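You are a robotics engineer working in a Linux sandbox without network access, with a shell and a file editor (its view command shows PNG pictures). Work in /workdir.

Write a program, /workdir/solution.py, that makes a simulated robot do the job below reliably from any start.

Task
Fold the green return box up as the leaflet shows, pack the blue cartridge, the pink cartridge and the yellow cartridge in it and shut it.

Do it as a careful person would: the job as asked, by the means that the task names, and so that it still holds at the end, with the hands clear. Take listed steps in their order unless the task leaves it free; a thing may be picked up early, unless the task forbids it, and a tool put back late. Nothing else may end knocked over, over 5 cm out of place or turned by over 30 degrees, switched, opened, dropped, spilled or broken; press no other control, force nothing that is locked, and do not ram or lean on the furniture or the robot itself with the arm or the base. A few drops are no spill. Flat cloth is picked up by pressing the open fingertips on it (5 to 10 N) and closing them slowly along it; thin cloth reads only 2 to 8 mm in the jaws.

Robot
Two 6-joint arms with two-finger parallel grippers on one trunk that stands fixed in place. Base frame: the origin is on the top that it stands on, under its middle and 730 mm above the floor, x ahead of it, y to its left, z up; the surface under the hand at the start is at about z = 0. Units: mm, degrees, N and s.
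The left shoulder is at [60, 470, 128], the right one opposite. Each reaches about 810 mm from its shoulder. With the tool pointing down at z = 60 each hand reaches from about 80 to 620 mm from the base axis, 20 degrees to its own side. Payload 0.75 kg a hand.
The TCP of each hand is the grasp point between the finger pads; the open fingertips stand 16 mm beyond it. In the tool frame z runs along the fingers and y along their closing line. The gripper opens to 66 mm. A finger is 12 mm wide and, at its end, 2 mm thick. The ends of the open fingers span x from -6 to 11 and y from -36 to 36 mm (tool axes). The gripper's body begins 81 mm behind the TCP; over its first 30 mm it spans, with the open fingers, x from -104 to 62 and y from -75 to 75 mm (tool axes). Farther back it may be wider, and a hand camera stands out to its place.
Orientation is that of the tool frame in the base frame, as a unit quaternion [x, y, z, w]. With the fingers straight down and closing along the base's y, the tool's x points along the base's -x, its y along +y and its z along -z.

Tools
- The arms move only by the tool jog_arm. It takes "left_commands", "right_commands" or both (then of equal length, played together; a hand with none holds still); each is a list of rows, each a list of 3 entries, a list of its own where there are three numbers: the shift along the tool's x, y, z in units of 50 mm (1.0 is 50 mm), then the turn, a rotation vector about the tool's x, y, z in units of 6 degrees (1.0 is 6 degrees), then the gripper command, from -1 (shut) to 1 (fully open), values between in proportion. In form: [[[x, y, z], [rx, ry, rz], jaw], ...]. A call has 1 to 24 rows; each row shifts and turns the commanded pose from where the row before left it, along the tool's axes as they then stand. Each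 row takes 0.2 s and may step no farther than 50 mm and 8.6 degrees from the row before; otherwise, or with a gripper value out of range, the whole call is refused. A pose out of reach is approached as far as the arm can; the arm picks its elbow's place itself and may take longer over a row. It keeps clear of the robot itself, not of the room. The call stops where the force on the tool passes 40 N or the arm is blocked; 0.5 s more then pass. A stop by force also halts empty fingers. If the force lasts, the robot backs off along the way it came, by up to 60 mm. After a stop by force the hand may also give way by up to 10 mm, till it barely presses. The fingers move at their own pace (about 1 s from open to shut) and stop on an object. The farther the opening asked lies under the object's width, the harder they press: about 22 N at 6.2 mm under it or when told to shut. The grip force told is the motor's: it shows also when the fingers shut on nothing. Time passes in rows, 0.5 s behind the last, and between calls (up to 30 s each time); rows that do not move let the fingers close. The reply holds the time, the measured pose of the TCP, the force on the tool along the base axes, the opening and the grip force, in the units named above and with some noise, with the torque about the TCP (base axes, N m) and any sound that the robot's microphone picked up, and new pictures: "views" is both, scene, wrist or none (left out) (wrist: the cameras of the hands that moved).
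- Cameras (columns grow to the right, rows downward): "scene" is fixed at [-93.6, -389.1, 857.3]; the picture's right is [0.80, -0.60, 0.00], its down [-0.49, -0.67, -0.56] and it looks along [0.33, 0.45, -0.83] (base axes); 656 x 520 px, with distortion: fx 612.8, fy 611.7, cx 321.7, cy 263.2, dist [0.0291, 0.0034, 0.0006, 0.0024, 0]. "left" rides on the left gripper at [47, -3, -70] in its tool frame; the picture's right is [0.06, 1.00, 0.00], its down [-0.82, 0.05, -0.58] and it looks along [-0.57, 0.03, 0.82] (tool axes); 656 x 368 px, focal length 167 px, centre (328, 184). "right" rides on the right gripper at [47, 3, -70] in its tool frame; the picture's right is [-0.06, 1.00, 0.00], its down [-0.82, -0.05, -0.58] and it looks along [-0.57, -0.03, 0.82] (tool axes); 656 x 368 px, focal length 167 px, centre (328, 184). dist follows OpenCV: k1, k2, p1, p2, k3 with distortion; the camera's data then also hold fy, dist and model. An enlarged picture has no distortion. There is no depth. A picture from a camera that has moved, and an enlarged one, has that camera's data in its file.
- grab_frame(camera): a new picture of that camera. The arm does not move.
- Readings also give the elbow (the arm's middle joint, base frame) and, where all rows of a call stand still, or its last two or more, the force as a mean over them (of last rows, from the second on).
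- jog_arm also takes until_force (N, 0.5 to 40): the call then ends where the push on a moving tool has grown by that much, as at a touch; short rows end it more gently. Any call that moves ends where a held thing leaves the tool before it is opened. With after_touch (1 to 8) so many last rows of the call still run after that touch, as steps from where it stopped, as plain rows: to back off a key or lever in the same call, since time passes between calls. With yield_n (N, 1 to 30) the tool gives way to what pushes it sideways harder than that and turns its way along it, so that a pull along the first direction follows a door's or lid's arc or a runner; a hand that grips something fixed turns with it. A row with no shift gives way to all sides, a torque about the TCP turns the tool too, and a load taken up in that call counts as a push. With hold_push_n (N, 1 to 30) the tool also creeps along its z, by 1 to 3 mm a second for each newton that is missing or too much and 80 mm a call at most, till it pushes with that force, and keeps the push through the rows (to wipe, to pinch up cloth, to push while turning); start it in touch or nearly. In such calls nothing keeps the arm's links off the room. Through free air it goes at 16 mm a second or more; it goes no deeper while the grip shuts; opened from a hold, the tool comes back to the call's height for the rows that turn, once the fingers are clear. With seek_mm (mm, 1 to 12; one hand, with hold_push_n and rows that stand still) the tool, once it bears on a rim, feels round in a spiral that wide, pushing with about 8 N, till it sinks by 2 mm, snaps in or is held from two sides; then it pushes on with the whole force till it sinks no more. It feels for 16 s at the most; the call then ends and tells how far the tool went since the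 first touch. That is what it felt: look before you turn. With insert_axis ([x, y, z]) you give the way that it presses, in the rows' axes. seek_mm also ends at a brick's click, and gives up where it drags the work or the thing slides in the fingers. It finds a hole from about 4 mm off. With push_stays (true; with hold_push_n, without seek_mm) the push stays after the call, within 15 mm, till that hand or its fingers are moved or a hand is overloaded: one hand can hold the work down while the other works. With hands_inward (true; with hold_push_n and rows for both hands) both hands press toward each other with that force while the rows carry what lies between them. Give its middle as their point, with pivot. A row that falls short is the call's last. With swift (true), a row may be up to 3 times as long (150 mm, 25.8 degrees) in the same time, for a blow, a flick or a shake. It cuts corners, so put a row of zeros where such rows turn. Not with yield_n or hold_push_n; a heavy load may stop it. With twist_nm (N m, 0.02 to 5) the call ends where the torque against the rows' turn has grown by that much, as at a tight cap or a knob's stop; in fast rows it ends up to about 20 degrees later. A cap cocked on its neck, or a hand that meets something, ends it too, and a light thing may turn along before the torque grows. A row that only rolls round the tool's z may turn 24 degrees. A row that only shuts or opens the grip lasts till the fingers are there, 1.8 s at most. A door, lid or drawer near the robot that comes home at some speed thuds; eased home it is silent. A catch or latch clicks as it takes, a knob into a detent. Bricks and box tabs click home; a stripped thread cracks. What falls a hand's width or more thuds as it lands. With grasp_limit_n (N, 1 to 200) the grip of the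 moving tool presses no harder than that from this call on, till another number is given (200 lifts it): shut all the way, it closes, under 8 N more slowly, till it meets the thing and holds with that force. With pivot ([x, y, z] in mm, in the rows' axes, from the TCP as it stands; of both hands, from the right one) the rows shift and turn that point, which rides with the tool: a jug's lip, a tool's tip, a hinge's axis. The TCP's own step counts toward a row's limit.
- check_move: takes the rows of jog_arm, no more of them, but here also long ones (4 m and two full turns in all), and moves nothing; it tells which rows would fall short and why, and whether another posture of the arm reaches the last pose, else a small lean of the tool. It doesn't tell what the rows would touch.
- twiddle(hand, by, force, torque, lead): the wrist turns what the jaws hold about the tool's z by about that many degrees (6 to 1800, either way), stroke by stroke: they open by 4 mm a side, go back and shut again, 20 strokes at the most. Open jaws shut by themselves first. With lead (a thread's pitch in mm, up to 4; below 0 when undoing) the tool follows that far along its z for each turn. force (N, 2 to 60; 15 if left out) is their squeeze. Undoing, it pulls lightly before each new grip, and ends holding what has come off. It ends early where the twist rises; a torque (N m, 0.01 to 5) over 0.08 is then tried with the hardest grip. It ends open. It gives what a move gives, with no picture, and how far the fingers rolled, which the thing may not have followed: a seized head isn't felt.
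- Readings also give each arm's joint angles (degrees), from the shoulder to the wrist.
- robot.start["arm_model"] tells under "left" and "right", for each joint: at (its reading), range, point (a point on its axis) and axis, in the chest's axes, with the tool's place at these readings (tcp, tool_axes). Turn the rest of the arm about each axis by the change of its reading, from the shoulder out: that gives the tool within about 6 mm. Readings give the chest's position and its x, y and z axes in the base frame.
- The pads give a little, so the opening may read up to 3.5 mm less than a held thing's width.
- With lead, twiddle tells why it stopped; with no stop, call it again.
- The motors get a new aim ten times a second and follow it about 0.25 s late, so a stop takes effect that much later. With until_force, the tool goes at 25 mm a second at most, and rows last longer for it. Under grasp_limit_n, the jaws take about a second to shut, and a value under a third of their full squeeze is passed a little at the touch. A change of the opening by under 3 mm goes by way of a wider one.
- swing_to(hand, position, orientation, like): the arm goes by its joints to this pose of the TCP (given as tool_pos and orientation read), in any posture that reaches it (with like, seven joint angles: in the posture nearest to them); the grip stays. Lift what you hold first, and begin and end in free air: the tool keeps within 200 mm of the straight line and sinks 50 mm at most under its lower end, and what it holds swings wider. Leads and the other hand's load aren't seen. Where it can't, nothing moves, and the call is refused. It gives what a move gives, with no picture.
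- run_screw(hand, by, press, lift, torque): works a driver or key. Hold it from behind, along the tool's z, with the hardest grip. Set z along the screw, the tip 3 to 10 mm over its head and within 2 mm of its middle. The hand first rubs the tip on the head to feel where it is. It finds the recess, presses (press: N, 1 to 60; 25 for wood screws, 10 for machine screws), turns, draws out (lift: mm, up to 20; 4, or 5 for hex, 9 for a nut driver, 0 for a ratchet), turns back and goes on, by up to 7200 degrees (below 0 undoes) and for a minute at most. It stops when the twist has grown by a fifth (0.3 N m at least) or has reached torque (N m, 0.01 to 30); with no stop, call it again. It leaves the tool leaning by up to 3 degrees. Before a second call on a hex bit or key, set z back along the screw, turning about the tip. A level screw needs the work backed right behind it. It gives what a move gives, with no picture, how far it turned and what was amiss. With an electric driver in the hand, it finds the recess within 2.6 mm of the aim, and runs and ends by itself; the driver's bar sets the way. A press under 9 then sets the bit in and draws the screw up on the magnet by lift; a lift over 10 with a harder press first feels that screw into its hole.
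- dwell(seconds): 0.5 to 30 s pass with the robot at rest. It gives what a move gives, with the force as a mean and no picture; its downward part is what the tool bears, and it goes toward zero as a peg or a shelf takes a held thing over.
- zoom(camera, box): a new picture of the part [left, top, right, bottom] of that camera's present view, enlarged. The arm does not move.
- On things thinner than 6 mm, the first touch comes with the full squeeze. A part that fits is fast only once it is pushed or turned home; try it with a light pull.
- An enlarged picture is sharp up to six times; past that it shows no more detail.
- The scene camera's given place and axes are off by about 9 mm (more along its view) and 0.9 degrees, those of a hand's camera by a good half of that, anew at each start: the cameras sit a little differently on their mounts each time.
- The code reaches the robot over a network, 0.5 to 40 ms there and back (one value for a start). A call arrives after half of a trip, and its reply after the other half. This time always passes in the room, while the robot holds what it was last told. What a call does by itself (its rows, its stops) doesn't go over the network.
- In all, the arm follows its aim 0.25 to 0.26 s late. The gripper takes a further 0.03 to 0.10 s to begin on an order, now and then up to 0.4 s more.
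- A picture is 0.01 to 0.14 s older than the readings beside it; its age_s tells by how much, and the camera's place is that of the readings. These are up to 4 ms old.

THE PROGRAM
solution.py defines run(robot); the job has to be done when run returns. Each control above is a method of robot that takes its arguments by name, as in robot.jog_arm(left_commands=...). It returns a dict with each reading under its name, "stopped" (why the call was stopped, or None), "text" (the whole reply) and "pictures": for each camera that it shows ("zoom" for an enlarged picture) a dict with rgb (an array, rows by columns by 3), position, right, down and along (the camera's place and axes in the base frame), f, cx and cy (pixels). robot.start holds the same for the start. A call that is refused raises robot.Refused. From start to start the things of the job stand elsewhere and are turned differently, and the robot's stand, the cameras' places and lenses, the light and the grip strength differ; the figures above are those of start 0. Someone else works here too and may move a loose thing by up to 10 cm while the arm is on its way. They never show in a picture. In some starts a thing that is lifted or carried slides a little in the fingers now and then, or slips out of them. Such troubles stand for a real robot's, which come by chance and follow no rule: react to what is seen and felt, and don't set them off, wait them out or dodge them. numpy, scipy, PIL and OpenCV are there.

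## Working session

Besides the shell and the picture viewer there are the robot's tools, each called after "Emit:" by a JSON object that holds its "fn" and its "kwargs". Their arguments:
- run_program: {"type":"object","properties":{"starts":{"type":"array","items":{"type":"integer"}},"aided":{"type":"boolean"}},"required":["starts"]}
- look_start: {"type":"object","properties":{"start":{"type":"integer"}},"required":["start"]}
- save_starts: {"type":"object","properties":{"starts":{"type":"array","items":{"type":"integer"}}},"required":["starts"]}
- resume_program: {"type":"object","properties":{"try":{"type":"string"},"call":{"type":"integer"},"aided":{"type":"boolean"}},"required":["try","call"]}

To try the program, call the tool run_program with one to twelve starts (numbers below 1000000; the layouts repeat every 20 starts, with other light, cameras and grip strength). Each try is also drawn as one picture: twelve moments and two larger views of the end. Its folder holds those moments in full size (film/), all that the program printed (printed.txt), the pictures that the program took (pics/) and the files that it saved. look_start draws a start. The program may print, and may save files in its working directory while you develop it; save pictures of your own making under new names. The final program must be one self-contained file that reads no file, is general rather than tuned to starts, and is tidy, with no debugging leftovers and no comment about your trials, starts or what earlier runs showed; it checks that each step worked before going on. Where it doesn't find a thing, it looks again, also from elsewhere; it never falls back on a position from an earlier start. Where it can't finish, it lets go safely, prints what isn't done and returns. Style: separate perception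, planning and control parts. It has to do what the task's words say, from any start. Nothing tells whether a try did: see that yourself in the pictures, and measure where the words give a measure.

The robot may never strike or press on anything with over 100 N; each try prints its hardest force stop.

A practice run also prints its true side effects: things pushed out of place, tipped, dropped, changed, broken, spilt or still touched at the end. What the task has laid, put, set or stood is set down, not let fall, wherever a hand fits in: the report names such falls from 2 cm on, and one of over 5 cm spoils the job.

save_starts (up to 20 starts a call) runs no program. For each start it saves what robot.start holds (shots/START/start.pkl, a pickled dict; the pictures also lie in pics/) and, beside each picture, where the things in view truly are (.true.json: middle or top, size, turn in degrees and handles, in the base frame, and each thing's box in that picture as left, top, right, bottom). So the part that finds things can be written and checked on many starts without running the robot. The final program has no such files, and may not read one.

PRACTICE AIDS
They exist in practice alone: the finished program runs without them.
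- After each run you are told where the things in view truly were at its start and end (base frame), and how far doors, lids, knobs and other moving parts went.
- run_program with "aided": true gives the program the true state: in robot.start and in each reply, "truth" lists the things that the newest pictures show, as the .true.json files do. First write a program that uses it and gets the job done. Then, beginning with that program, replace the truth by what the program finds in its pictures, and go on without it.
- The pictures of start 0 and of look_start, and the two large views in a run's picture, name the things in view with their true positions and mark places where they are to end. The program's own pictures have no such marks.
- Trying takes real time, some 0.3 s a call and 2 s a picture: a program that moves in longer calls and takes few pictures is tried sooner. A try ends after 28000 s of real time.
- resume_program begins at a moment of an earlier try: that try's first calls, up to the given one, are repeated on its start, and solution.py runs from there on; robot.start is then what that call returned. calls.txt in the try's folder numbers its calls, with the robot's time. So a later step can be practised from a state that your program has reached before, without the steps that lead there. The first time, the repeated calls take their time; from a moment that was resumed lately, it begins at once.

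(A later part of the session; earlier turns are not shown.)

```bash
cd /workdir; cat src/5hands.py src/6skills.py
```

```text
# ---------------------------------------------------------------- control

class Arm:
    """What is known of one arm: its calibration, its goal and the command that the robot holds."""

    def __init__(self, start, hand):
        self.hand = hand
        self.chain = Chain(start, hand)
        self.offsets = np.zeros(6)
        self.opening = 66.0
        self.load = None
        self.ground = 1.5
        self.read(start)
        self.restart()

    def read(self, reply):
        self.reading = pose(Rotation.from_quat(reply[self.hand + '_orientation']).as_matrix(),
                            reply[self.hand + '_tool_pos'])
        joints = np.radians(reply[self.hand + '_joint angles'])[Chain.USED]
        solved = self.chain.solve(self.reading, joints)
        self.measured = joints if solved is None else solved
        self.width = reply[self.hand + '_gripper_width']
        self.squeeze = reply[self.hand + '_grasp_force']

    def restart(self):
        """Take up the state in which the robot's command is the measured pose."""
        self.command = self.reading
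        self.q = self.measured.copy()
        self.aim = self.q.copy()
        self.play = np.zeros(6)
        self.trim = np.zeros(6)
        self.push = np.zeros(3)

    def anchor(self):
        """Work out afresh, from where the arm has come to rest in free air, which command the robot holds."""
        lead, band = self.chain.loading(self.measured, np.zeros(3))
        self.command = self.chain.forward(self.measured + lead + self.play * band)
        self.trim = np.zeros(6)

    @property
    def goal(self):
        return self.chain.forward(self.q + self.offsets)

    @property
    def actual(self):
        return self.chain.forward(self.measured + self.offsets)

    @property
    def miss(self):
        """From where the fingertips are to where they should be."""
        return apply(self.goal, TIP) - apply(self.actual, TIP)

    def tip_heights(self):
        return apply(self.actual, [(2.5, -self.width / 2, 16), (2.5, self.width / 2, 16)])[:, 2]

    def spheres(self):
        return self.chain.spheres(self.measured + self.offsets, self.width)

    def home(self):
        """The joint angles at which the arm is out of the way."""
        side = np.sign(self.chain.shoulder[1])
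        return self.chain.posture(tool((265, 410 * side, 230), -UP, Y))

    def at_home(self):
        return np.abs(self.q + self.offsets - self.home()).max() < 0.08

    def joints_along(self, poses):
        path = self.chain.along(poses, self.q + self.offsets)
        if path is None:
            raise Trouble(f'the {self.hand} arm cannot reach there')
        return [q - self.offsets for q in path]

    def command_for(self, q, push):
        """Take q as the next goal; the pose to command, with sag, friction and the push allowed for."""
        lead, band = self.chain.loading(q, push)
        self.play = np.clip(self.play + 3 * (q + lead - self.aim) / band, -1, 1)
        self.q, self.aim, self.push = q, q + lead, push
        return self.chain.forward(self.aim + self.play * band + self.trim)


class Hands:
    """Moves the two arms. Poses and forces are given in the base frame."""

    def __init__(self, robot):
        self.robot = robot
        self.arms = [Arm(robot.start, hand) for hand in HANDS]
        self.clicks = 0

    def other(self, arm):
        return self.arms[1 - self.arms.index(arm)]

    def take(self, reply):
        self.clicks += sum(line.count('click') for line in reply['text'].split('\n') if 'heard' in line)
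        for arm in self.arms:
            arm.read(reply)

    def send(self, commands, **options):
        """Play commanded poses (arm: list)."""
        for first in range(0, len(next(iter(commands.values()))), 24):
            rows = {}
            for arm, poses in commands.items():
                poses = poses[first:first + 24]
                steps = [inverse(A) @ B for A, B in zip([arm.command] + poses, poses)]
                rows[arm.hand + '_commands'] = [
                    [(step[:3, 3] / 50).tolist(), (np.degrees(rotvec(step[:3, :3])) / 6).tolist(),
                     float(arm.opening / 33 - 1)] for step in steps]
            reply = self.robot.jog_arm(**rows, **options)
            for arm, poses in commands.items():
                arm.command = poses[first:first + 24][-1]
            self.take(reply)
            if reply['stopped'] or 'short' in reply['text']:
                for arm in self.arms if reply['stopped'] else commands:
                    arm.restart()
                raise Blocked(reply['stopped'] or 'a move fell short')

    def follow(self, paths, push=None):
        """Play joint paths of equal length (arm: list) while each arm's push goes over to the one given."""
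        steps = []
        for arm, path in paths.items():
            pushes = np.linspace(arm.push, (push or {}).get(arm, arm.push), len(path) + 1)[1:]
            poses = [arm.command] + [arm.command_for(q, force) for q, force in zip(path, pushes)]
            steps.append(list(zip(poses, poses[1:])))
        self.send(dict(zip(paths, self.divided(steps, 48, 8.3))))

    @staticmethod
    def divided(ways, step, angle, least=1):
        """Lists of legs (from, to), cut into equally many poses no farther apart than given."""
        poses = [[] for _ in ways]
        for legs in zip(*ways):
            parts = max(least, int(max(max(d / step, a / angle) for d, a in (apart(*leg) for leg in legs))) + 1)
            for sequence, (A, B) in zip(poses, legs):
                sequence += [between(A, B, (k + 1) / parts) for k in range(parts)]
        return poses

    def move(self, ways, step=20, angle=5, rows=1, push=None, free=False):
        """Move in straight lines through poses (arm: list); `free` says that nothing is touched on the way."""
        legs = [list(zip([arm.goal] + way, way)) for arm, way in ways.items()]
        self.follow({arm: arm.joints_along(poses) for arm, poses in zip(ways, self.divided(legs, step, angle, rows))},
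                    push)
        if free:
            for arm in ways:
                arm.trim += 0.35 * (arm.q - arm.measured)

    def swing(self, arm, route):
        """Go by the joints through free air."""
        pace, path = np.radians([4, 4, 5, 7, 7, 7.5]), [arm.q]
        for q in np.array(route) - arm.offsets:
            path += list(np.linspace(path[-1], q, int(np.abs((q - path[-1]) / pace).max()) + 3)[1:])
        self.follow({arm: path[1:]}, {arm: np.zeros(3)})
        if np.linalg.norm(arm.miss) > 6 or np.abs(arm.trim).max() > np.radians(1.2):
            arm.anchor()
            self.follow({arm: [arm.q] * 2})

    def settle(self, arm, within=1.0):
        """Correct what the joints' friction has left, till the fingertips are at their goal."""
        for _ in range(4):
            if np.linalg.norm(arm.miss) < within:
                return
            error = arm.q - arm.measured
            band = arm.chain.loading(arm.q, arm.push)[1]
            wrong = np.abs(error) > np.radians(0.07)
            same = wrong & (error * arm.play > 0)
            arm.trim = arm.trim + np.where(same, 0.9 * error, 0)
            arm.play = np.where(wrong & ~same, 0.75 * np.sign(error), arm.play)
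            self.send({arm: [arm.chain.forward(arm.aim + arm.play * band + arm.trim)] * 2})

    def press(self, arm, force, travel=12):
        """Push down with this force and go on till the fingertips bear on something; whether they do."""
        lowest = arm.goal[2, 3] - travel
        for _ in range(8):
            before = apply(arm.actual, TIP)
            self.follow({arm: [arm.q] * 3}, {arm: -force * UP})
            ahead = arm.miss[2]
            arm.q = arm.joints_along([shift(z=-ahead) @ arm.goal])[0]
            if abs(ahead) < 0.8 and np.linalg.norm(apply(arm.actual, TIP) - before) < 1.5:
                return True
            if arm.goal[2, 3] < lowest:
                break
        return False

    def rise(self, arm, height):
        """Stop pushing and lift the fingertips straight up to this height."""
        self.move({arm: [shift(z=4) @ arm.goal]}, rows=2, push={arm: np.zeros(3)})
        self.move({arm: [shift(z=max(0, height - apply(arm.goal, TIP)[2])) @ arm.goal]})

    def grip(self, arm, opening, limit=200):
        arm.opening = opening
        self.send({arm: [arm.command] * 2}, grasp_limit_n=limit)

    def wait(self, seconds):
        self.take(self.robot.dwell(seconds=seconds))


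class Skills:
    """Single things that the hands do, each with a look before it. Poses are given in the box's frame."""

    def __init__(self, robot):
        self.robot = robot
        self.room = Room()
        self.hands = Hands(robot)
        self.eyes = Eyes(robot, self.hands.arms, self.room)
        self.roles = {}
        self.wished = self.stage = None
        self.unsure = {}

    @property
    def box(self):
        return self.room.box

    # ---- getting about

    def go(self, arm, *poses, **how):
        self.hands.move({arm: [self.box.pose @ M for M in poses]}, **how)

    def travel(self, arm, goal, opening=None):
        """Through free air to these joint angles."""
        if goal is None:
            raise Trouble(f'the {arm.hand} arm cannot reach there')
        arm.opening = arm.opening if opening is None else opening
        obstacles = np.r_[self.room.everything(), self.hands.other(arm).spheres()]
        self.hands.swing(arm, plan_route(arm, goal, max(arm.opening, arm.width), obstacles))

    def go_home(self, *arms):
        for arm in arms:
            if not arm.at_home():
                self.travel(arm, arm.home())

    def make_way(self, arm, poses, opening):
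        """Send the other arm home if it idles near these poses (base frame)."""
        other = self.hands.other(arm)
        wanted = np.concatenate([hand_spheres(M, opening) for M in [between(arm.goal, poses[0], 0.5), *poses]])
        if not other.push.any() and gap(wanted, other.spheres()) < 25:
            self.go_home(other)

    def approach(self, stroke, ready=None):
        """Bring the hand to the stroke's first pose and look at the box from there; the arm and its flip.
        A hand that is `ready` for its own stroke stays where it is."""
        arm = self.roles[stroke.role]
        options = {flip: [self.box.pose @ M for M in stroke.poses(flip)] for flip in stroke.flips}
        flip = choose_grip(arm, options, stroke.opening, self.room, self.hands.other(arm))
        if not ready:
            self.make_way(arm, options[flip], stroke.opening)
        self.travel(arm, arm.chain.posture(options[flip][0]), stroke.opening)
        before = self.box.pose
        self.look()
        distance, angle = apart(before, self.box.pose)
        if distance > 25 or angle > 8:
            raise Trouble('the box has moved')
        self.go(arm, stroke.poses(flip)[0])
        return arm, flip

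    # ---- looking

    def expect(self, name, angle, low, high):
        """Note where a crease should now stand, and between which angles the next look is to search for it."""
        self.room.box = self.box.folded({name: angle})
        self.unsure[name] = (low, high)

    def look(self):
        views = self.eyes.look([arm for arm in self.hands.arms if not arm.at_home()], self.unsure)
        self.unsure = {}
        return views

    def look_from(self, arm, target, view):
        """Point the hand's camera at a target (base frame); whether it can be done."""
        M = viewpoint(arm, target, view, self.room.everything())
        if M is not None:
            self.make_way(arm, [M], 66)
            self.travel(arm, arm.chain.posture(M), 66)
        return M is not None

    def inspect(self, role, point):
        """Look at the box from above this point of it."""
        self.look_from(self.roles[role], apply(self.box.pose, point), (10, 0, 0, 230))
        return self.look()

    def search(self):
        """Views of the top from the scene's camera and then from all over it."""
        self.go_home(*self.hands.arms)
        yield self.eyes.view()
        for x, y in product((300, 120, 450), (0, -250, 250)):
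            arm = min(self.hands.arms, key=lambda arm: abs(arm.chain.shoulder[1] - y))
            if self.look_from(arm, np.array([x, y, 0.0]), (15, 0, 0, 330)):
                yield self.eyes.view(arm)

    def calibrate(self, views, least):
        """Picture the flat blank from many sides, till each arm has `least` good pictures, to learn their errors."""
        self.go_home(*self.hands.arms)
        self.eyes.begin_batch()
        if not self.eyes.shoot():
            self.room.box = find_blank([self.eyes.view()]) or self.box
        counts = []
        for arm in self.hands.arms:
            counts.append(sum(self.look_from(arm, apply(self.box.pose, (0, 20 + view[4], 0)), view) and
                              self.eyes.shoot(arm) for view in views))
            self.go_home(arm)
        self.eyes.shoot()
        if not self.eyes.end_batch() or min(counts) < least:
            raise Trouble('the pictures of the blank do not agree')

    # ---- placing the box

    def set_stage(self, wished, strokes):
        self.wished, self.stage = wished, choose_stage(wished, strokes, self.roles, self.room)
        self.slide(self.stage)

    def make_room(self, *strokes):
        """See to it that the box stands where the strokes can be made and that no cartridge is in their way."""
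        distance, angle = apart(self.box.pose, self.stage)
        if distance > 45 or angle > 10 or room_at(self.box.pose, strokes, self.roles, self.room) < 8:
            self.set_stage(self.wished, strokes)
        self.clear_away(np.concatenate([stroke_spheres(self.box.pose, stroke) for stroke in strokes]))

    def slide(self, goal):
        for _ in range(5):
            distance, angle = apart(self.box.pose, goal)
            if distance < 9 and angle < 3:
                return
            places = slide_path(self.room, goal)
            self.clear_away(np.concatenate([self.box.moved(place).spheres() for place in places]))
            self.drag(goal)
        raise Trouble('the box does not follow the hand')

    def drag(self, goal):
        """Two fingertips on the floor take the box toward the goal."""
        places = [inverse(self.box.pose) @ place for place in slide_path(self.room, goal)]
        strokes = [Stroke(role, 66, lambda flip: [sliding(flip, places[0], 100)] +
                          [sliding(flip, place, CARD) for place in places] + [sliding(flip, places[-1], 100)]) for role in ('rear', 'front')]
        stroke = max(strokes, key=lambda stroke: room_at(self.box.pose, [stroke], self.roles, self.room, 12))
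        arm, flip = self.approach(stroke)
        self.go(arm, sliding(flip, places[0], 22, 4), step=12, free=True)
        heights = []
        for tilt in (4, -4):
            self.go(arm, sliding(flip, places[0], 9, tilt), step=3, rows=2, push={arm: np.zeros(3)})
            self.hands.settle(arm)
            self.go(arm, sliding(flip, places[0], arm.ground + CARD + 1.3, tilt), step=2)
< truncated lines 337-392 >
...a cartridge up and set it down at one of the places (base frame)."""
        self.find(colour)
        arm, grip, (above, down) = self.plan_carry(colour, places, tilt)
        before = self.room.cartridges[colour].pose
        self.make_way(arm, [*setting_down(before, grip), above, down], 60)
        self.travel(arm, arm.chain.posture(setting_down(before, grip)[0]), 60)
        seen = self.eyes.find_cartridge(colour, [self.eyes.view(arm)], 4)
        cartridge = self.room.cartridges[colour]
        lying = planar(*cartridge.pose[:2, 3], yaw_of(before) + wrap(yaw_of(cartridge.pose) - yaw_of(before), 180))
        if not seen or apart(lying, before)[0] > 40:
            raise Trouble(f'the {colour} cartridge has moved')
        self.hands.move({arm: [lying @ grip @ shift(z=-back) for back in (85, 22)]}, step=12, free=True)
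        self.hands.settle(arm, 1.5)
        self.hands.move({arm: [lying @ grip]}, step=6)
        self.hands.grip(arm, 0)
        if abs(arm.width + 2 - cartridge.size[1]) > 6:
            raise Trouble(f'the {colour} cartridge is not in the jaws')
        arm.load = self.room.cartridges.pop(colour)
        self.hands.rise(arm, 45)
        self.travel(arm, arm.chain.posture(above))
        self.hands.settle(arm, 1.5)
        self.hands.move({arm: [down @ shift(z=-22)]}, step=10, free=True)
        self.hands.settle(arm)
        self.hands.move({arm: [down]}, step=4, push={arm: -3 * UP})
        if arm.width < cartridge.size[1] - 8:
            raise Trouble(f'the {colour} cartridge has slipped out')
        self.hands.grip(arm, cartridge.size[1] + 5)
        arm.load = None
        self.hands.move({arm: [down @ shift(z=-15), above]}, step=10, push={arm: np.zeros(3)})
        placed_at = down @ inverse(grip)
        self.room.cartridges[colour] = cartridge._replace(pose=planar(*placed_at[:2, 3], yaw_of(placed_at)))
        if not self.eyes.find_cartridge(colour, [self.eyes.view(arm)], 7):
            self.find(colour)

    # ---- creases

    def hold(self, stroke, force=20):
        """Hold the box down while the other hand, which is ready, works; the arm."""
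        arm, flip = self.approach(stroke, ready=True)
        bearing = stroke.poses(flip)[-1]
        self.go(arm, shift(z=16) @ bearing, step=12, free=True)
        self.go(arm, shift(z=5) @ bearing, step=3, free=True)
        self.hands.settle(arm, 1.5)
        if not self.hands.press(arm, force):
            raise Trouble('the holding hand has missed the box')
        return arm

    def pry(self, name):
        """Squeeze a flat panel between its crease and its edge, and so bend it up."""
        stroke = pry_stroke(name)
        self.make_room(stroke)
        arm, flip = self.approach(stroke)

        def jaws(height, angle):
            return prying(name, flip, pry_spot(name) + UP * height, angle, stroke.opening)

        self.go(arm, jaws(22, -6), step=12, free=True)
        self.go(arm, jaws(arm.ground + 11, -6), step=3, free=True)
        self.hands.settle(arm)
        self.go(arm, jaws(arm.ground - 1 + stroke.opening * sind(6), -6), step=2, rows=3, push={arm: -7 * UP})
        self.hands.press(arm, 8, 6)
        table = arm.tip_heights()[::flip][1]
        self.go(arm, jaws(table + 2.8, 0), rows=4, push={arm: -25 * UP})
        card, angle = arm.tip_heights()[::flip][0], 0.0
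        for _ in range(4):
            slit = arm.tip_heights()[::flip][1] - table - 0.3
            if abs(slit) < 0.25:
                break
            angle -= 0.9 * np.degrees(slit / stroke.opening)
            self.go(arm, jaws(card, angle), rows=2)
        self.hands.grip(arm, PANELS[name].width - 6)
        width = arm.width
        spot = apply(inverse(self.box.pose) @ arm.goal, (2.5, -flip * width / 2, 16))
        self.go(arm, *(prying(name, flip, spot, a, width) for a in np.linspace(angle, 40, 14)))
        caught = arm.squeeze > 2
        log('pry', name, flip, 'table', table, 'card', card, 'angle', angle, 'width', width, arm.width, arm.squeeze)  # DEV
        self.hands.wait(3)
        self.hands.grip(arm, min(66, stroke.opening + 4))
        self.hands.move({arm: [shift(z=3) @ arm.goal]}, rows=2, push={arm: np.zeros(3)})
        self.go(arm, prying(name, flip, spot + 70 * UP, 10, width))
        arm.ground = (arm.ground + min(table, card - 2.5)) / 2
        self.expect(name, 18 if caught else 0, 0, 30)
        self.look()
        if self.box[name] < 10:
            raise Trouble(f'the {name} has not come up')

    def fold(self, name, aim):
        """Push a panel over to this angle and keep it there till the crease has set."""
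        first = min(self.box[name], 90) if self.box[name] > 30 else 17
        stroke, holding = fold_stroke(name, first), fold_holder(name)
        self.make_room(stroke, holding)
        arm, flip = self.approach(stroke)
        holder = self.hold(holding)

        def finger(angle, out=0, up=0):
            return folding(name, flip, first, angle, out, up)

        self.go(arm, finger(first, 13, 10), free=True)
        self.go(arm, finger(first, 13), step=4, free=True)
        self.hands.settle(arm)
        trim = arm.trim
        self.expect(name, 0.56 * aim + 4, 0, 120)
        self.go(arm, finger(first, 4), *map(finger, np.linspace(first, aim, int((aim - first) / 6) + 2)))
        self.hands.settle(arm)
        log('fold', name, aim, arm.miss, truth_now())  # DEV
        self.hands.wait(8)
        arm.trim = trim
        self.go(arm, *map(finger, np.linspace(aim, aim / 2, 8)[1:]), finger(aim / 2, 8), finger(aim / 2, 8, 60))
        for ear in carried_by(name)[1:]:
            self.expect(ear, -15, -50, 10)
        self.look()
        self.hands.rise(holder, 100)

    def turn_ear(self, name, aim):
        """Pinch an ear, roll it in to this angle and keep it there till the crease has set."""
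        side = PANELS[name].parent
        stroke, holding = ear_stroke(name, min(self.box[side], 88), self.box[name]), ear_holder(name)
        self.make_room(stroke, holding)
        self.expect(name, self.box[name], self.box[name] - 24, self.box[name] + 24)
        arm, flip = self.approach(stroke)
        holder = self.hold(holding)

        def pinch(angle, height=44):
            return ear_pinch(name, flip, min(self.box[side], 88), angle, height)

        first = self.box[name]
        self.go(arm, pinch(first, 75), pinch(first), step=10, free=True)
        self.hands.settle(arm)
        self.expect(name, 0.56 * aim + 4, -40, 125)
        self.hands.grip(arm, 0, limit=8)
        self.go(arm, *map(pinch, np.linspace(first, aim, 24)[1:]), angle=8)
        log('ear', name, aim, arm.width, arm.miss, truth_now())  # DEV
        self.hands.wait(6)
        self.go(arm, *map(pinch, np.linspace(aim, 92, 9)[1:]), angle=8)
        self.hands.grip(arm, 22)
        self.go(arm, pinch(92, 115))
        self.look()
        self.hands.rise(holder, 100)

    def brake(self, arm, flip):
        """Scoop the inner wall up, pinch it over its crease, and bend the wall's top."""
        inner = self.box['inner']
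        entry, into = brake_entry(inner), forward(45)[0]
        self.go(arm, scooping(flip, entry + (0, -25, 8), 45, 40), free=True)
        self.go(arm, scooping(flip, entry - 18 * Y, 45, 40), step=4, free=True)
        self.hands.settle(arm)
        self.go(arm, scooping(flip, entry, 45, 40), *(scooping(flip, front_edge(wall, inner + 12) - 12 * into, 45, 40)
                                                      for wall in np.linspace(0, 24, 5)), step=6)
        self.go(arm, scooping(flip, on_front(27, WALL + 0.3, 1.5), 45, 40), step=6)
        arm.opening = 0
        self.go(arm, scooping(flip, on_front(27, WALL + 0.3, 1.5), 45, 3), rows=5)
        self.hands.grip(arm, 0)
        self.expect('front', 14, 0, 40)
        self.expect('top', 56, 0, 80)
        self.expect('inner', 15, 15, 15)
        self.go(arm, *(braking(flip, *stop) for stop in steps([(27, 45), (18, 60), (12, 80), (8, 100), (8, 112)], 4)))
        log('brake', arm.width, arm.miss, truth_now())  # DEV
        self.hands.wait(8)
        self.go(arm, *(braking(flip, *stop) for stop in steps([(8, 112), (15, 90)], 4)))
        self.hands.grip(arm, 24)
        self.go(arm, shift(z=80) @ braking(flip, 15, 90))
        self.look()

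    def cup(self, arm, flip, pin):
        """Raise the front wall, turn the inner wall over the ears and squeeze the two together."""
        arm.opening = 44
        self.go(arm, *CUP.poses(flip)[:2], free=True)
        self.go(arm, scooping(flip, (0, -160, 14), 56, 44), step=4, free=True)
        self.hands.settle(arm)
        for name, angle, low, high in (('front', 86, 0, 100), ('top', 76, 20, 100), ('inner', 103, 0, 120)):
            self.expect(name, angle, low, high)
        for point, tilt, arm.opening in (((0, -135, 14), 56, 44), ((0, -112, 17), 56, 44), (on_front(40, 50, 1.5), 56, 44),
                                         (on_front(60, 48, 1.5), 46, 48), (on_front(75, 46, 1.5), 36, 52),
                                         (on_front(92, 44, 1.5), 22, 55)):
            self.go(arm, scooping(flip, point, tilt, arm.opening), step=4, angle=3)
        log('raised', arm.miss, truth_now())  # DEV
        M, arm.opening = cupping(flip, 105, 35, 42)
        self.go(arm, M, step=4, rows=3)
        self.hands.rise(pin, 40)
        self.hands.move({pin: [shift(*self.box.pose[:3, :3] @ (0, 70, 60)) @ pin.goal]})
        for angle, height in ((120, 30), (135, 26), (150, 22), (160, 19)):
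            M, arm.opening = cupping(flip, angle, height)
            self.go(arm, M, step=4, rows=3)
        log('cupped', arm.width, arm.miss, truth_now())  # DEV
        self.go(arm, scooping(flip, (0, -63, 8), 0, 28), step=3)
        trim = arm.trim
        self.hands.settle(arm)
        arm.opening = 0
        self.go(arm, scooping(flip, (0, -63, 10), 0, 14), rows=4)
        self.hands.grip(arm, 0)
        arm.trim, thickness = trim, arm.width
        log('squeezed', arm.width, arm.miss, truth_now())  # DEV
        self.hands.grip(arm, 60)
        self.hands.rise(arm, 110)
        if thickness > 13:
            raise Trouble('the inner wall has not gone down')
        self.unsure = {}

    def lock(self, x):
        """Press on the front wall's top, so that the tabs snap into the floor."""
        arm, flip = self.approach(LOCK)
        self.go(arm, shift(x, 0, 11) @ LOCK.poses(flip)[1], step=8, free=True)
        self.hands.settle(arm)
        for force in (12, 20, 28):
            self.hands.press(arm, force)
        log('lock', arm.tip_heights(), self.hands.clicks, truth_now())  # DEV
        self.hands.rise(arm, 110)

    def lift_lid(self):
        """Lift the lid by its flap, so that it stays clear of the top."""
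        stroke = lift_stroke(self.box['flap'])
        self.make_room(stroke, RIM_PIN)
        arm, flip = self.approach(stroke)
        holder, flap = self.hold(RIM_PIN, 15), self.box['flap']
        self.go(arm, flap_pinch(flip, flap, 0), step=8, free=True)
        self.hands.settle(arm)
        self.hands.grip(arm, 0, limit=12)
        self.expect('back', 20, 0, 45)
        self.go(arm, *(flap_pinch(flip, flap, back) for back in np.linspace(0, 52, 5)[1:]), step=6)
        log('lifted', arm.width, arm.miss, truth_now())  # DEV
        self.hands.wait(4)
        self.go(arm, *(flap_pinch(flip, flap, back) for back in np.linspace(52, 31, 4)[1:]))
        self.hands.grip(arm, 26)
        self.go(arm, flap_pinch(flip, flap, 31, 90))
        self.expect('lid', -2, -15, 15)
        self.expect('flap', flap - 3, flap - 20, flap + 20)
        self.look()
        self.hands.rise(holder, 120)

    def push_lid(self, lid):
        """From behind, push the back wall upright and the lid to this angle; the arm, its flip, and the holder."""
        now = self.box['back'], self.box['lid']
        self.make_room(push_stroke(*now), RIM_PIN)
        arm, flip = self.approach(push_stroke(*now))
        holder = self.hold(RIM_PIN, 15)
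        self.go(arm, lid_pushing(flip, *now, 34, -4), step=8)
        stops = [stop for stop in ((25, 2), (40, 8), (60, 15), (90, 18)) if sum(now) + 5 < sum(stop) < 90 + lid]
        self.expect('back', 55, 0, 95)
        self.expect('lid', 8, -15, 100)
        self.go(arm, *(lid_pushing(flip, *stop) for stop in [now, *steps([now, *stops, (90, lid)], 5)]), step=8)
        log('pushed', arm.miss, truth_now())  # DEV
        return arm, flip, holder

    def tuck(self, arm, flip, guide):
        """Lower the lid from 52 degrees while the guiding fingertip leads the flap in behind the front wall."""
        way = np.sign((inverse(self.box.pose) @ guide.goal)[1, 1])
        self.room.box, self.unsure = self.box.folded({'back': 90, 'lid': 52}), {}
        self.hands.move({guide: [shift(z=2) @ guide.goal]}, rows=2, push={guide: np.zeros(3)})
        self.hands.move({guide: [guide.goal @ shift(z=-45)]})
        self.expect('lid', 52, 40, 70)
        self.look()
        flap = self.box['flap']
        self.expect('back', 88, 0, 95)
        self.expect('lid', 92, -15, 100)
        self.go(guide, tucking(way, 52, flap, 25, 16), tucking(way, 52, flap, 8, 16))
        self.go(guide, *(tucking(way, 52, angle, 0, below) for angle, below in
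                         np.linspace((flap, 16), (tucked_flap(52), 10), 5)), step=6)
        for lids in ((56, 60), (64.5, 69), (73, 77)):
            self.hands.move({guide: [self.box.pose @ tucking(way, lid, tucked_flap(lid)) for lid in lids],
                             arm: [self.box.pose @ lid_pushing(flip, 90, lid) for lid in lids]},
                            step=6, push={arm: -4 * UP})
            log('tuck', lids, guide.miss, arm.miss, truth_now())  # DEV
        self.hands.move({guide: [shift(*self.box.pose[:3, :3] @ way) @ guide.goal for way in ((0, -25, 8), (0, -60, 30))]})
        self.go(arm, *(lid_pushing(flip, 90, lid) for lid in np.linspace(77, 90, 8)), step=8)
        self.hands.press(arm, 8, 8)
        log('shut', arm.tip_heights(), truth_now())  # DEV
        self.hands.wait(8)
        self.hands.rise(arm, 190)
        self.room.box = self.box.folded({'flap': 86})

    # ---- after a mishap

    def let_go(self):
        """Set down what is held, open the jaws and draw back."""
        for arm in self.hands.arms:
            if arm.at_home():
                continue
            with suppress(Trouble):
                if arm.load and arm.width > 8:
                    self.hands.move({arm: [shift(z=min(0, 12 - apply(arm.actual, TIP)[2])) @ arm.actual]}, step=5)
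            arm.load = None
            with suppress(Trouble):
                self.hands.grip(arm, min(66, arm.width + 14))
                self.hands.move({arm: [shift(z=3) @ arm.actual]}, rows=2, push={arm: np.zeros(3)})
                self.hands.move({arm: [shift(z=10) @ arm.goal @ shift(z=-back) for back in (10, 60)]}, step=10)
        for arm in self.hands.arms * 2:
            with suppress(Trouble):
                self.go_home(arm)
```

```bash
cd /workdir; sed -n 128,200p src/6skills.py; cat src/7job.py; cat devtail.py; cat build; cat ed.py
```

```text
            self.drag(goal)
        raise Trouble('the box does not follow the hand')

    def drag(self, goal):
        """Two fingertips on the floor take the box toward the goal."""
        places = [inverse(self.box.pose) @ place for place in slide_path(self.room, goal)]
        strokes = [Stroke(role, 66, lambda flip: [sliding(flip, places[0], 100)] +
                          [sliding(flip, place, CARD) for place in places] + [sliding(flip, places[-1], 100)]) for role in ('rear', 'front')]
        stroke = max(strokes, key=lambda stroke: room_at(self.box.pose, [stroke], self.roles, self.room, 12))
        arm, flip = self.approach(stroke)
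        self.go(arm, sliding(flip, places[0], 22, 4), step=12, free=True)
        heights = []
        for tilt in (4, -4):
            self.go(arm, sliding(flip, places[0], 9, tilt), step=3, rows=2, push={arm: np.zeros(3)})
            self.hands.settle(arm)
            self.go(arm, sliding(flip, places[0], arm.ground + CARD + 1.3, tilt), step=2)
            self.hands.press(arm, 9)
            heights.append(arm.tip_heights().min())
        arm.ground = np.mean(heights) - CARD
        self.go(arm, sliding(flip, places[0], np.mean(heights), np.degrees((heights[1] - heights[0]) / 66)), rows=3)
        self.hands.press(arm, 14)
        for _ in range(2):
            grip, lead = inverse(self.box.pose) @ arm.actual, inverse(self.box.pose) @ arm.goal
            self.hands.move({arm: [place @ lead for place in slide_path(self.room, goal)[1:]]}, step=10, angle=3)
            guess = arm.actual @ inverse(grip)
            self.room.box = self.box.moved(planar(*guess[:2, 3], yaw_of(guess)))
            self.look()
            distance, angle = apart(self.box.pose, goal)
            if distance < 6 and angle < 2 or distance > 25 or angle > 10:
                break
        self.hands.move({arm: [shift(z=2) @ arm.actual]}, rows=3, push={arm: np.zeros(3)})
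        self.hands.rise(arm, 100)
        self.look()

    # ---- cartridges

    def find(self, colour):
        known = self.room.cartridges.get(colour)
        if known and self.eyes.find_cartridge(colour, [self.eyes.view(around=known.spheres()[:, :3])], 3):
            return
        for view in self.search():
            if self.eyes.find_cartridge(colour, [view], 7):
                return
        self.room.cartridges.pop(colour, None)
        raise Trouble(f'the {colour} cartridge is not to be seen')

    def clear_away(self, zone):
        for colour in COLOURS:
            if colour in self.room.cartridges and not self.room.packed(colour) and \
                    gap(self.room.cartridges[colour].spheres(), zone) < 14:
                self.carry(colour, parking_places(self.room, colour, zone))

    def plan_carry(self, colour, places, tilt):
        """An arm, its grip, and its poses over and at the first of the places that it can serve."""
        lying, furniture = self.room.cartridges[colour].pose, self.room.furniture()

        def best(arm, options, opening):
            options = {key: poses for key, poses in options.items() if clearance(arm, poses, opening, furniture)[0] > 8}
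            return choose_grip(arm, options, opening, self.room, self.hands.other(arm)) if options else None

        for pitches, role in product(((0,), (20, -20), (35, -35)), ('front', 'rear')):
            arm = self.roles[role]
            key = best(arm, {key: setting_down(lying, grasping(*key)) for key in product((1, -1), pitches)}, 60)
            for place in places if key else ():
                ends = {way: setting_down(place @ turn(UP, 90 - 90 * way), grasping(*key), tilt * way) for way in (1, -1)}
                way = np.linalg.norm(place[:3, 3] - arm.chain.shoulder) < 720 and best(arm, ends, 45)
                if way:
                    return arm, grasping(*key), ends[way]
        raise Trouble(f'the {colour} cartridge is out of reach')

    def carry(self, colour, places, tilt=0.0):
        """Pick a cartridge up and set it down at one of the places (base frame)."""
        self.find(colour)
# ---------------------------------------------------------------- the job

class Job(Skills):
    """The leaflet's steps. Each one does only what is still missing, and checks the outcome."""
    # The angle that a crease is bent to, the angle at which it is to come to rest, and the least that will do.
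    BENDS = {**dict.fromkeys(SIDES, (150, 87, 80)), **dict.fromkeys(WINGS, (158, 95, 89)), 'flap': (120, 68, 52),
             **dict.fromkeys(EARS[:2], (164, 97, 89)), **dict.fromkeys(EARS[2:], (145, 84, 68))}
    SLOTS = {'blue': -46, 'pink': 46, 'yellow': 0}

    def steps(self):
        return [('find the things', self.survey), ('lay the blank ready', self.lay_out),
                ('fold the side walls up', self.fold_sides), ('turn the ears in', self.fold_ears),
                ('roll the front wall over the ears', self.roll_front), ('lock the front wall', self.lock_front),
                ("fold the lid's wings and flap in", self.fold_lid_parts), ('raise the back wall', self.raise_back),
                ('pack the cartridges', self.pack), ('shut the lid', self.shut)]

    def attempt(self, step, tries=6):
        for left in reversed(range(tries)):
            try:
                if left < tries - 1 and self.roles:
                    self.inspect('rear', (0, 20, 30))
                return step()
            except (Trouble, self.robot.Refused) as trouble:
                log('TROUBLE', trouble, where())  # DEV
                self.let_go()
                if not left:
                    raise Trouble(trouble) from None

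    def survey(self):
        pictures = self.robot.start['pictures']
        if self.box is None:
            self.eyes.find_all([self.eyes.view_of(pictures['scene'])] +
                               [View(pictures[hand], camera_pose(pictures[hand])) for hand in HANDS])
        for view in self.search():
            self.eyes.find_all([view])
            if self.box and self.room.leaflet is not None and len(self.room.cartridges) == len(COLOURS):
                break
        if self.box is None:
            raise Trouble('the blank is not to be seen')
        self.calibrate(VIEWS[:5], 0)
        self.eyes.find_all([self.eyes.view()])
        left, right = self.hands.arms
        self.roles = {'rear': left, 'front': right} if self.box.pose[1, 1] > 0 else {'rear': right, 'front': left}

    def place(self, ahead, toward_rear):
        """A place for the box with its lid toward the rear hand."""
        side = np.sign(self.roles['rear'].chain.shoulder[1])
        return planar(ahead, toward_rear * side, 90 - 90 * side)

    def lay_out(self):
        self.set_stage(self.place(200, 85), STROKES['sides'] + STROKES['ears'] + STROKES['roll'])
        self.calibrate(VIEWS, 4)

    def bend(self, name, skill):
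        """Bend a crease, each time a little farther, till it stays."""
        aim, wanted, least = self.BENDS[name]
        for _ in range(3):
            if self.box[name] >= least:
                return
            if skill == self.fold and self.box[name] < 10:
                self.pry(name)
            skill(name, aim)
            if self.box[name] > 45:
                aim = min(176, aim + min(14, (wanted - self.box[name]) / 0.56))
        if self.box[name] < least - 5:
            raise Trouble(f'the {name} does not stay folded')

    def fold_up(self, names):
        for name in names:
            if self.box[name] < 10:
                self.pry(name)
        for name in names:
            self.bend(name, self.fold)

    def fold_sides(self):
        self.fold_up(SIDES)

    def fold_ears(self):
        for name in EARS:
            self.bend(name, self.turn_ear)

    def roll_front(self):
        if self.box['front'] > 75 and self.box['top'] + self.box['inner'] > 160:
            return
        bent = self.box['top'] + self.box['inner'] > 50
        if not bent and self.box['inner'] < 10:
            self.pry('inner')
        stroke = CUP if bent else brake_stroke(self.box['inner'])
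        self.make_room(stroke, CUP, FLOOR_PIN)
        arm, flip = self.approach(stroke)
        pin = self.hold(FLOOR_PIN)
        if not bent:
            self.brake(arm, flip)
            if self.box['top'] + self.box['inner'] < 50:
                raise Trouble("the front wall's top has not bent")
        self.cup(arm, flip, pin)

    def lock_front(self):
        self.make_room(LOCK)
        for x in (0, 45, -45):
            if self.hands.clicks < 2:
                self.lock(x)
        if not self.hands.clicks:
            raise Trouble('the tabs have not clicked home')
        self.room.box = self.box.folded(dict.fromkeys((*ROLL, *SIDES, *EARS[2:]), 90))

    def fold_lid_parts(self):
        self.set_stage(self.place(205, -55), STROKES['lid'])
        self.fold_up(['flap'])
        self.fold_up(WINGS)

    def raise_back(self):
        if self.box['back'] < 12:
            self.lift_lid()
        if self.box['back'] < 12:
            raise Trouble('the lid has not come up')
        arm, flip, holder = self.push_lid(10)
        self.hands.wait(4)
        self.go(arm, *(lid_pushing(flip, *stop) for stop in steps([(90, 10), (55, 8)], 6)),
                lid_pushing(flip, 55, 8, 45), lid_pushing(flip, 55, 8, 45, 40), step=8)
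        self.look()
        self.hands.rise(holder, 120)

    def pack(self):
        for colour, x in self.SLOTS.items():
            for _ in range(3):
                if colour in self.room.cartridges and self.room.packed(colour):
                    break
                self.inspect('front', (0, 0, 30))
                self.carry(colour, [self.box.pose @ shift(x, 5, CARD) @ turn(UP, 90)], -12 * np.sign(x))
        views = self.inspect('front', (0, 0, 10))
        for colour in COLOURS:
            if not (self.eyes.find_cartridge(colour, views[1:], 9) and self.room.packed(colour)):
                self.room.cartridges.pop(colour, None)
                self.find(colour)
                raise Trouble(f'the {colour} cartridge is not in the box')

    def is_shut(self):
        return self.box['back'] > 80 and self.box['back'] + self.box['lid'] > 172

    def shut(self):
        if not self.is_shut():
            self.tuck(*self.push_lid(52))
        self.go_home(*self.hands.arms)
        self.expect('lid', self.box['lid'], -15, 100)
        self.inspect('front', (0, -40, 50))
        if not self.is_shut():
            raise Trouble('the lid has not stayed shut')
        self.go_home(*self.hands.arms)


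def run(robot):
    job = Job(robot)
    steps_left = job.steps()
    try:
        while steps_left:
            job.attempt(steps_left[0][1])
            steps_left.pop(0)
    except Trouble as trouble:
        print(f'Stopped: {trouble}. Not done: {", ".join(name for name, _ in steps_left)}.')
    else:
        print('The box is folded, packed and shut.')


# ================= DEV
import pickle,time,traceback,os
np.set_printoptions(precision=1,suppress=True,linewidth=250)
_log=open('log.txt','w');_txt=open('texts.txt','w');G=dict(n=0,truth={},t0=time.time(),clock=0,k=0,last={})
def log(*a):
    print(f"#{G['n']}",*[f'{x:.1f}' if isinstance(x,(float,np.floating)) else x for x in a],file=_log);_log.flush()
def where(): return '<'.join(f'{f.name}:{f.lineno}' for f in traceback.extract_tb(__import__('sys').exc_info()[2])[::-1][:5])
TN={'front':'front wall','top':'wall top','inner':'inner wall','back':'back wall','flap':'lid flap','right wing':'right lid wing','left wing':'left lid wing'}
AB={n:''.join(w[0] for w in TN.get(n,n).split()).upper() for n in NAMES}
class Counted:
    def __init__(s,robot): s._r=robot;s.start=robot.start;s.Refused=robot.Refused;s.note(robot.start)
    def note(s,r):
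        G['last']={t['name']:t for t in r.get('truth',[])};G['truth'].update({k:{**t,'n':G['n']} for k,t in G['last'].items()});G['clock']=r.get('clock',G['clock'])
    def __getattr__(s,k):
        f=getattr(s._r,k)
        def g(**kw):
            r=f(**kw);G['n']+=1;s.note(r)
            _txt.write(f"--{G['n']} {k} "+' / '.join(l for l in r.get('text','').split('\n') if not l.startswith(('left_','right_','chest','clock','truth','left joints','right joints')))[:500]+'\n');_txt.flush()
            o=[l[:150] for l in r.get('text','').split('\n') if 'heard' in l or 'short' in l]
            if o or r.get('stopped'): log('  !',r.get('stopped'),o)
            return r
        return g
def true_box():
    T=G['truth'];b=T.get('green return box')
    if b: return Box(planar(*b['centre'][:2],b['yaw']),{n:T['green return box '+TN.get(n,n)]['now'] for n in NAMES if 'green return box '+TN.get(n,n) in T})
def truth_now():
    b=true_box()
    return '' if b is None else f"T[{b.pose[0,3]:.0f} {b.pose[1,3]:.0f} {yaw_of(b.pose):.0f}] "+' '.join(f'{AB[n]}{b[n]:.0f}' for n in NAMES if abs(b[n])>2 and abs(b[n]-90)>1.5)
def plain(o):
    if isinstance(o,Box): return ('Box',o.pose,o.angles)
    if isinstance(o,Cartridge): return ('Cartridge',o.pose,o.size)
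    if isinstance(o,dict): return {k:plain(v) for k,v in o.items()}
    return o
def unplain(o):
    if isinstance(o,tuple) and isinstance(o[0],str): return globals()[o[0]](*o[1:])
    if isinstance(o,dict): return {k:unplain(v) for k,v in o.items()}
    return o
_vinit=View.__init__
def _vi(s,picture,camera): _vinit(s,picture,camera);s.picture=picture
View.__init__=_vi
def packv(v): return ({**{k:x for k,x in v.picture.items() if k!='rgb'},'png':cv2.imencode('.jpg',np.ascontiguousarray(v.picture['rgb'][...,::-1]),[cv2.IMWRITE_JPEG_QUALITY,97,cv2.IMWRITE_JPEG_SAMPLING_FACTOR,cv2.IMWRITE_JPEG_SAMPLING_FACTOR_444])[1]},v.camera)
def note_look(e,views,ranges,box,fits):
    t=true_box();pickle.dump(dict(views=[packv(v) for v in views],ranges=ranges,prior=plain(e.room.box),est=plain(box),truth=plain(t)),open(f"look{G['n']:04d}.pk",'wb'))
    f,m=support(box,views);o=f"  look{len(views)} {f:.0f}/{m:.0f}{'' if fits else ' NOFIT'}"
    if t:
        d=inverse(t.pose)@box.pose;o+=f' d[{d[0,3]:.1f} {d[1,3]:.1f} {yaw_of(d):.1f}] '+' '.join(f'{AB[n]}{box[n]:.0f}/{t[n]:.0f}' for n in NAMES if n in ranges or abs(box[n]-t[n])>6)
        if CHEAT:
            if apart(t.pose,box.pose)[0]>3 or apart(t.pose,box.pose)[1]>1.5: box.pose=t.pose;o+=' CHEAT'
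            box.angles.update({n:t[n] for n in NAMES if abs(box[n]-t[n])>4})
    else: o+=f' [{box.pose[0,3]:.0f} {box.pose[1,3]:.0f} {yaw_of(box.pose):.1f}] '+' '.join(f'{AB[n]}{box[n]:.0f}' for n in ranges)
    log(o)
def note_cartridge(e,colour,views,error,c):
    t=G['truth'].get(colour+' cartridge');pickle.dump(dict(views=[packv(v) for v in views],colour=colour,truth=t),open(f"cart{G['n']:04d}{colour}.pk",'wb'))
    if c is None: log('  cart',colour,'none')
    else: log('  cart',colour,error,c.pose[:2,3].round(),c.size[2],*(['d',c.pose[:2,3]-t['centre'][:2],wrap(yaw_of(c.pose)-t['yaw'],180)] if t else []))
def note_shot(e,arm,picture,edges):
    G.setdefault('shots',[]).append((arm.hand[0] if arm else 's')+(str(len(edges.panels)) if edges else '-'))
    pickle.dump(dict(views=[packv(e.view_of(picture,arm))],prior=plain(e.room.box),truth=plain(true_box())),open(f"shot{G['n']:04d}.pk",'wb'))
def note_calibration(e,misfits,sound):
    t=true_box();log('calib',sound,' '.join(G.pop('shots')),np.array(misfits),*e.errors.values(),*([e.room.box.pose[:2,3]-t.pose[:2,3],wrap(yaw_of(e.room.box.pose)-yaw_of(t.pose))] if t else []))
def state(j):
    return dict(start={k:v for k,v in j.robot.start.items()},G=G,arms=[plain({k:v for k,v in a.__dict__.items() if k!='chain'}) for a in j.hands.arms],clicks=j.hands.clicks,room=plain(j.room.__dict__),errors=j.eyes.errors,
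        roles={k:a.hand for k,a in j.roles.items()},job=plain({k:v for k,v in j.__dict__.items() if k not in('robot','room','hands','eyes','roles')}))
def run(robot):
    rb=Counted(robot);first=0
    if RESUME:
        S=pickle.load(open(glob_one(f'/workdir/runs/{RESUME[0]}*/ck{RESUME[1]}.pk'),'rb'));G.update(S['G'],t0=time.time());rb.start=S['start'];first=RESUME[1]+1
    j=Job(rb)
    if RESUME:
        for a,d in zip(j.hands.arms,S['arms']): a.__dict__.update(unplain(d))
        j.hands.clicks=S['clicks'];j.room.__dict__.update(unplain(S['room']));j.eyes.errors=S['errors'];j.roles={k:j.hands.arms[HANDS.index(h)] for k,h in S['roles'].items()};j.__dict__.update({k:v if k=='unsure' else unplain(v) for k,v in S['job'].items()})
    for i,(name,step) in list(enumerate(j.steps()))[first:UPTO+1]:
        try: j.attempt(step,**TRIES)
        except Trouble as e: log('STOPPED',name,e);print('Stopped',name,e);return
        except Exception: log(traceback.format_exc());raise
        pickle.dump(state(j),open(f'ck{i}.pk','wb'));log(f"CK{i} {name} clock {G['clock']:.0f} real {time.time()-G['t0']:.0f}",truth_now())
    print('done')
def glob_one(p):
    import glob;return sorted(glob.glob(p))[0]
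CHEAT=False;RESUME=None;UPTO=99;TRIES={}
#!/bin/bash
# ./build final | ./build "CHEAT=True;RESUME=('064',3);UPTO=5"
cd /workdir
if [ "$1" = final ]; then cat src/[1-7]*.py | grep -v '# DEV' > solution.py; else (cat src/[1-7]*.py devtail.py; echo "$1") > solution.py; fi
python -c "import ast;ast.parse(open('solution.py').read())"; python -m pyflakes solution.py 2>/dev/null | head
import glob,sys
def R(a,b,n=1):
    fs=[f for f in sorted(glob.glob('/workdir/src/[1-7]*.py')) if a in open(f).read()]
    c=sum(open(f).read().count(a) for f in fs)
    if c!=n: print('!! count',c,'for',a[:70]);return
    for f in fs: s=open(f).read();open(f,'w').write(s.replace(a,b))
def B(start,end,new):
    fs=[f for f in sorted(glob.glob('/workdir/src/[1-7]*.py')) if start in open(f).read()]
    if len(fs)!=1: print('!! files',len(fs),start);return
    s=open(fs[0]).read();i=s.index(start);j=s.index(end,i+1) if end else len(s);open(fs[0],'w').write(s[:i]+new+s[j:])
```

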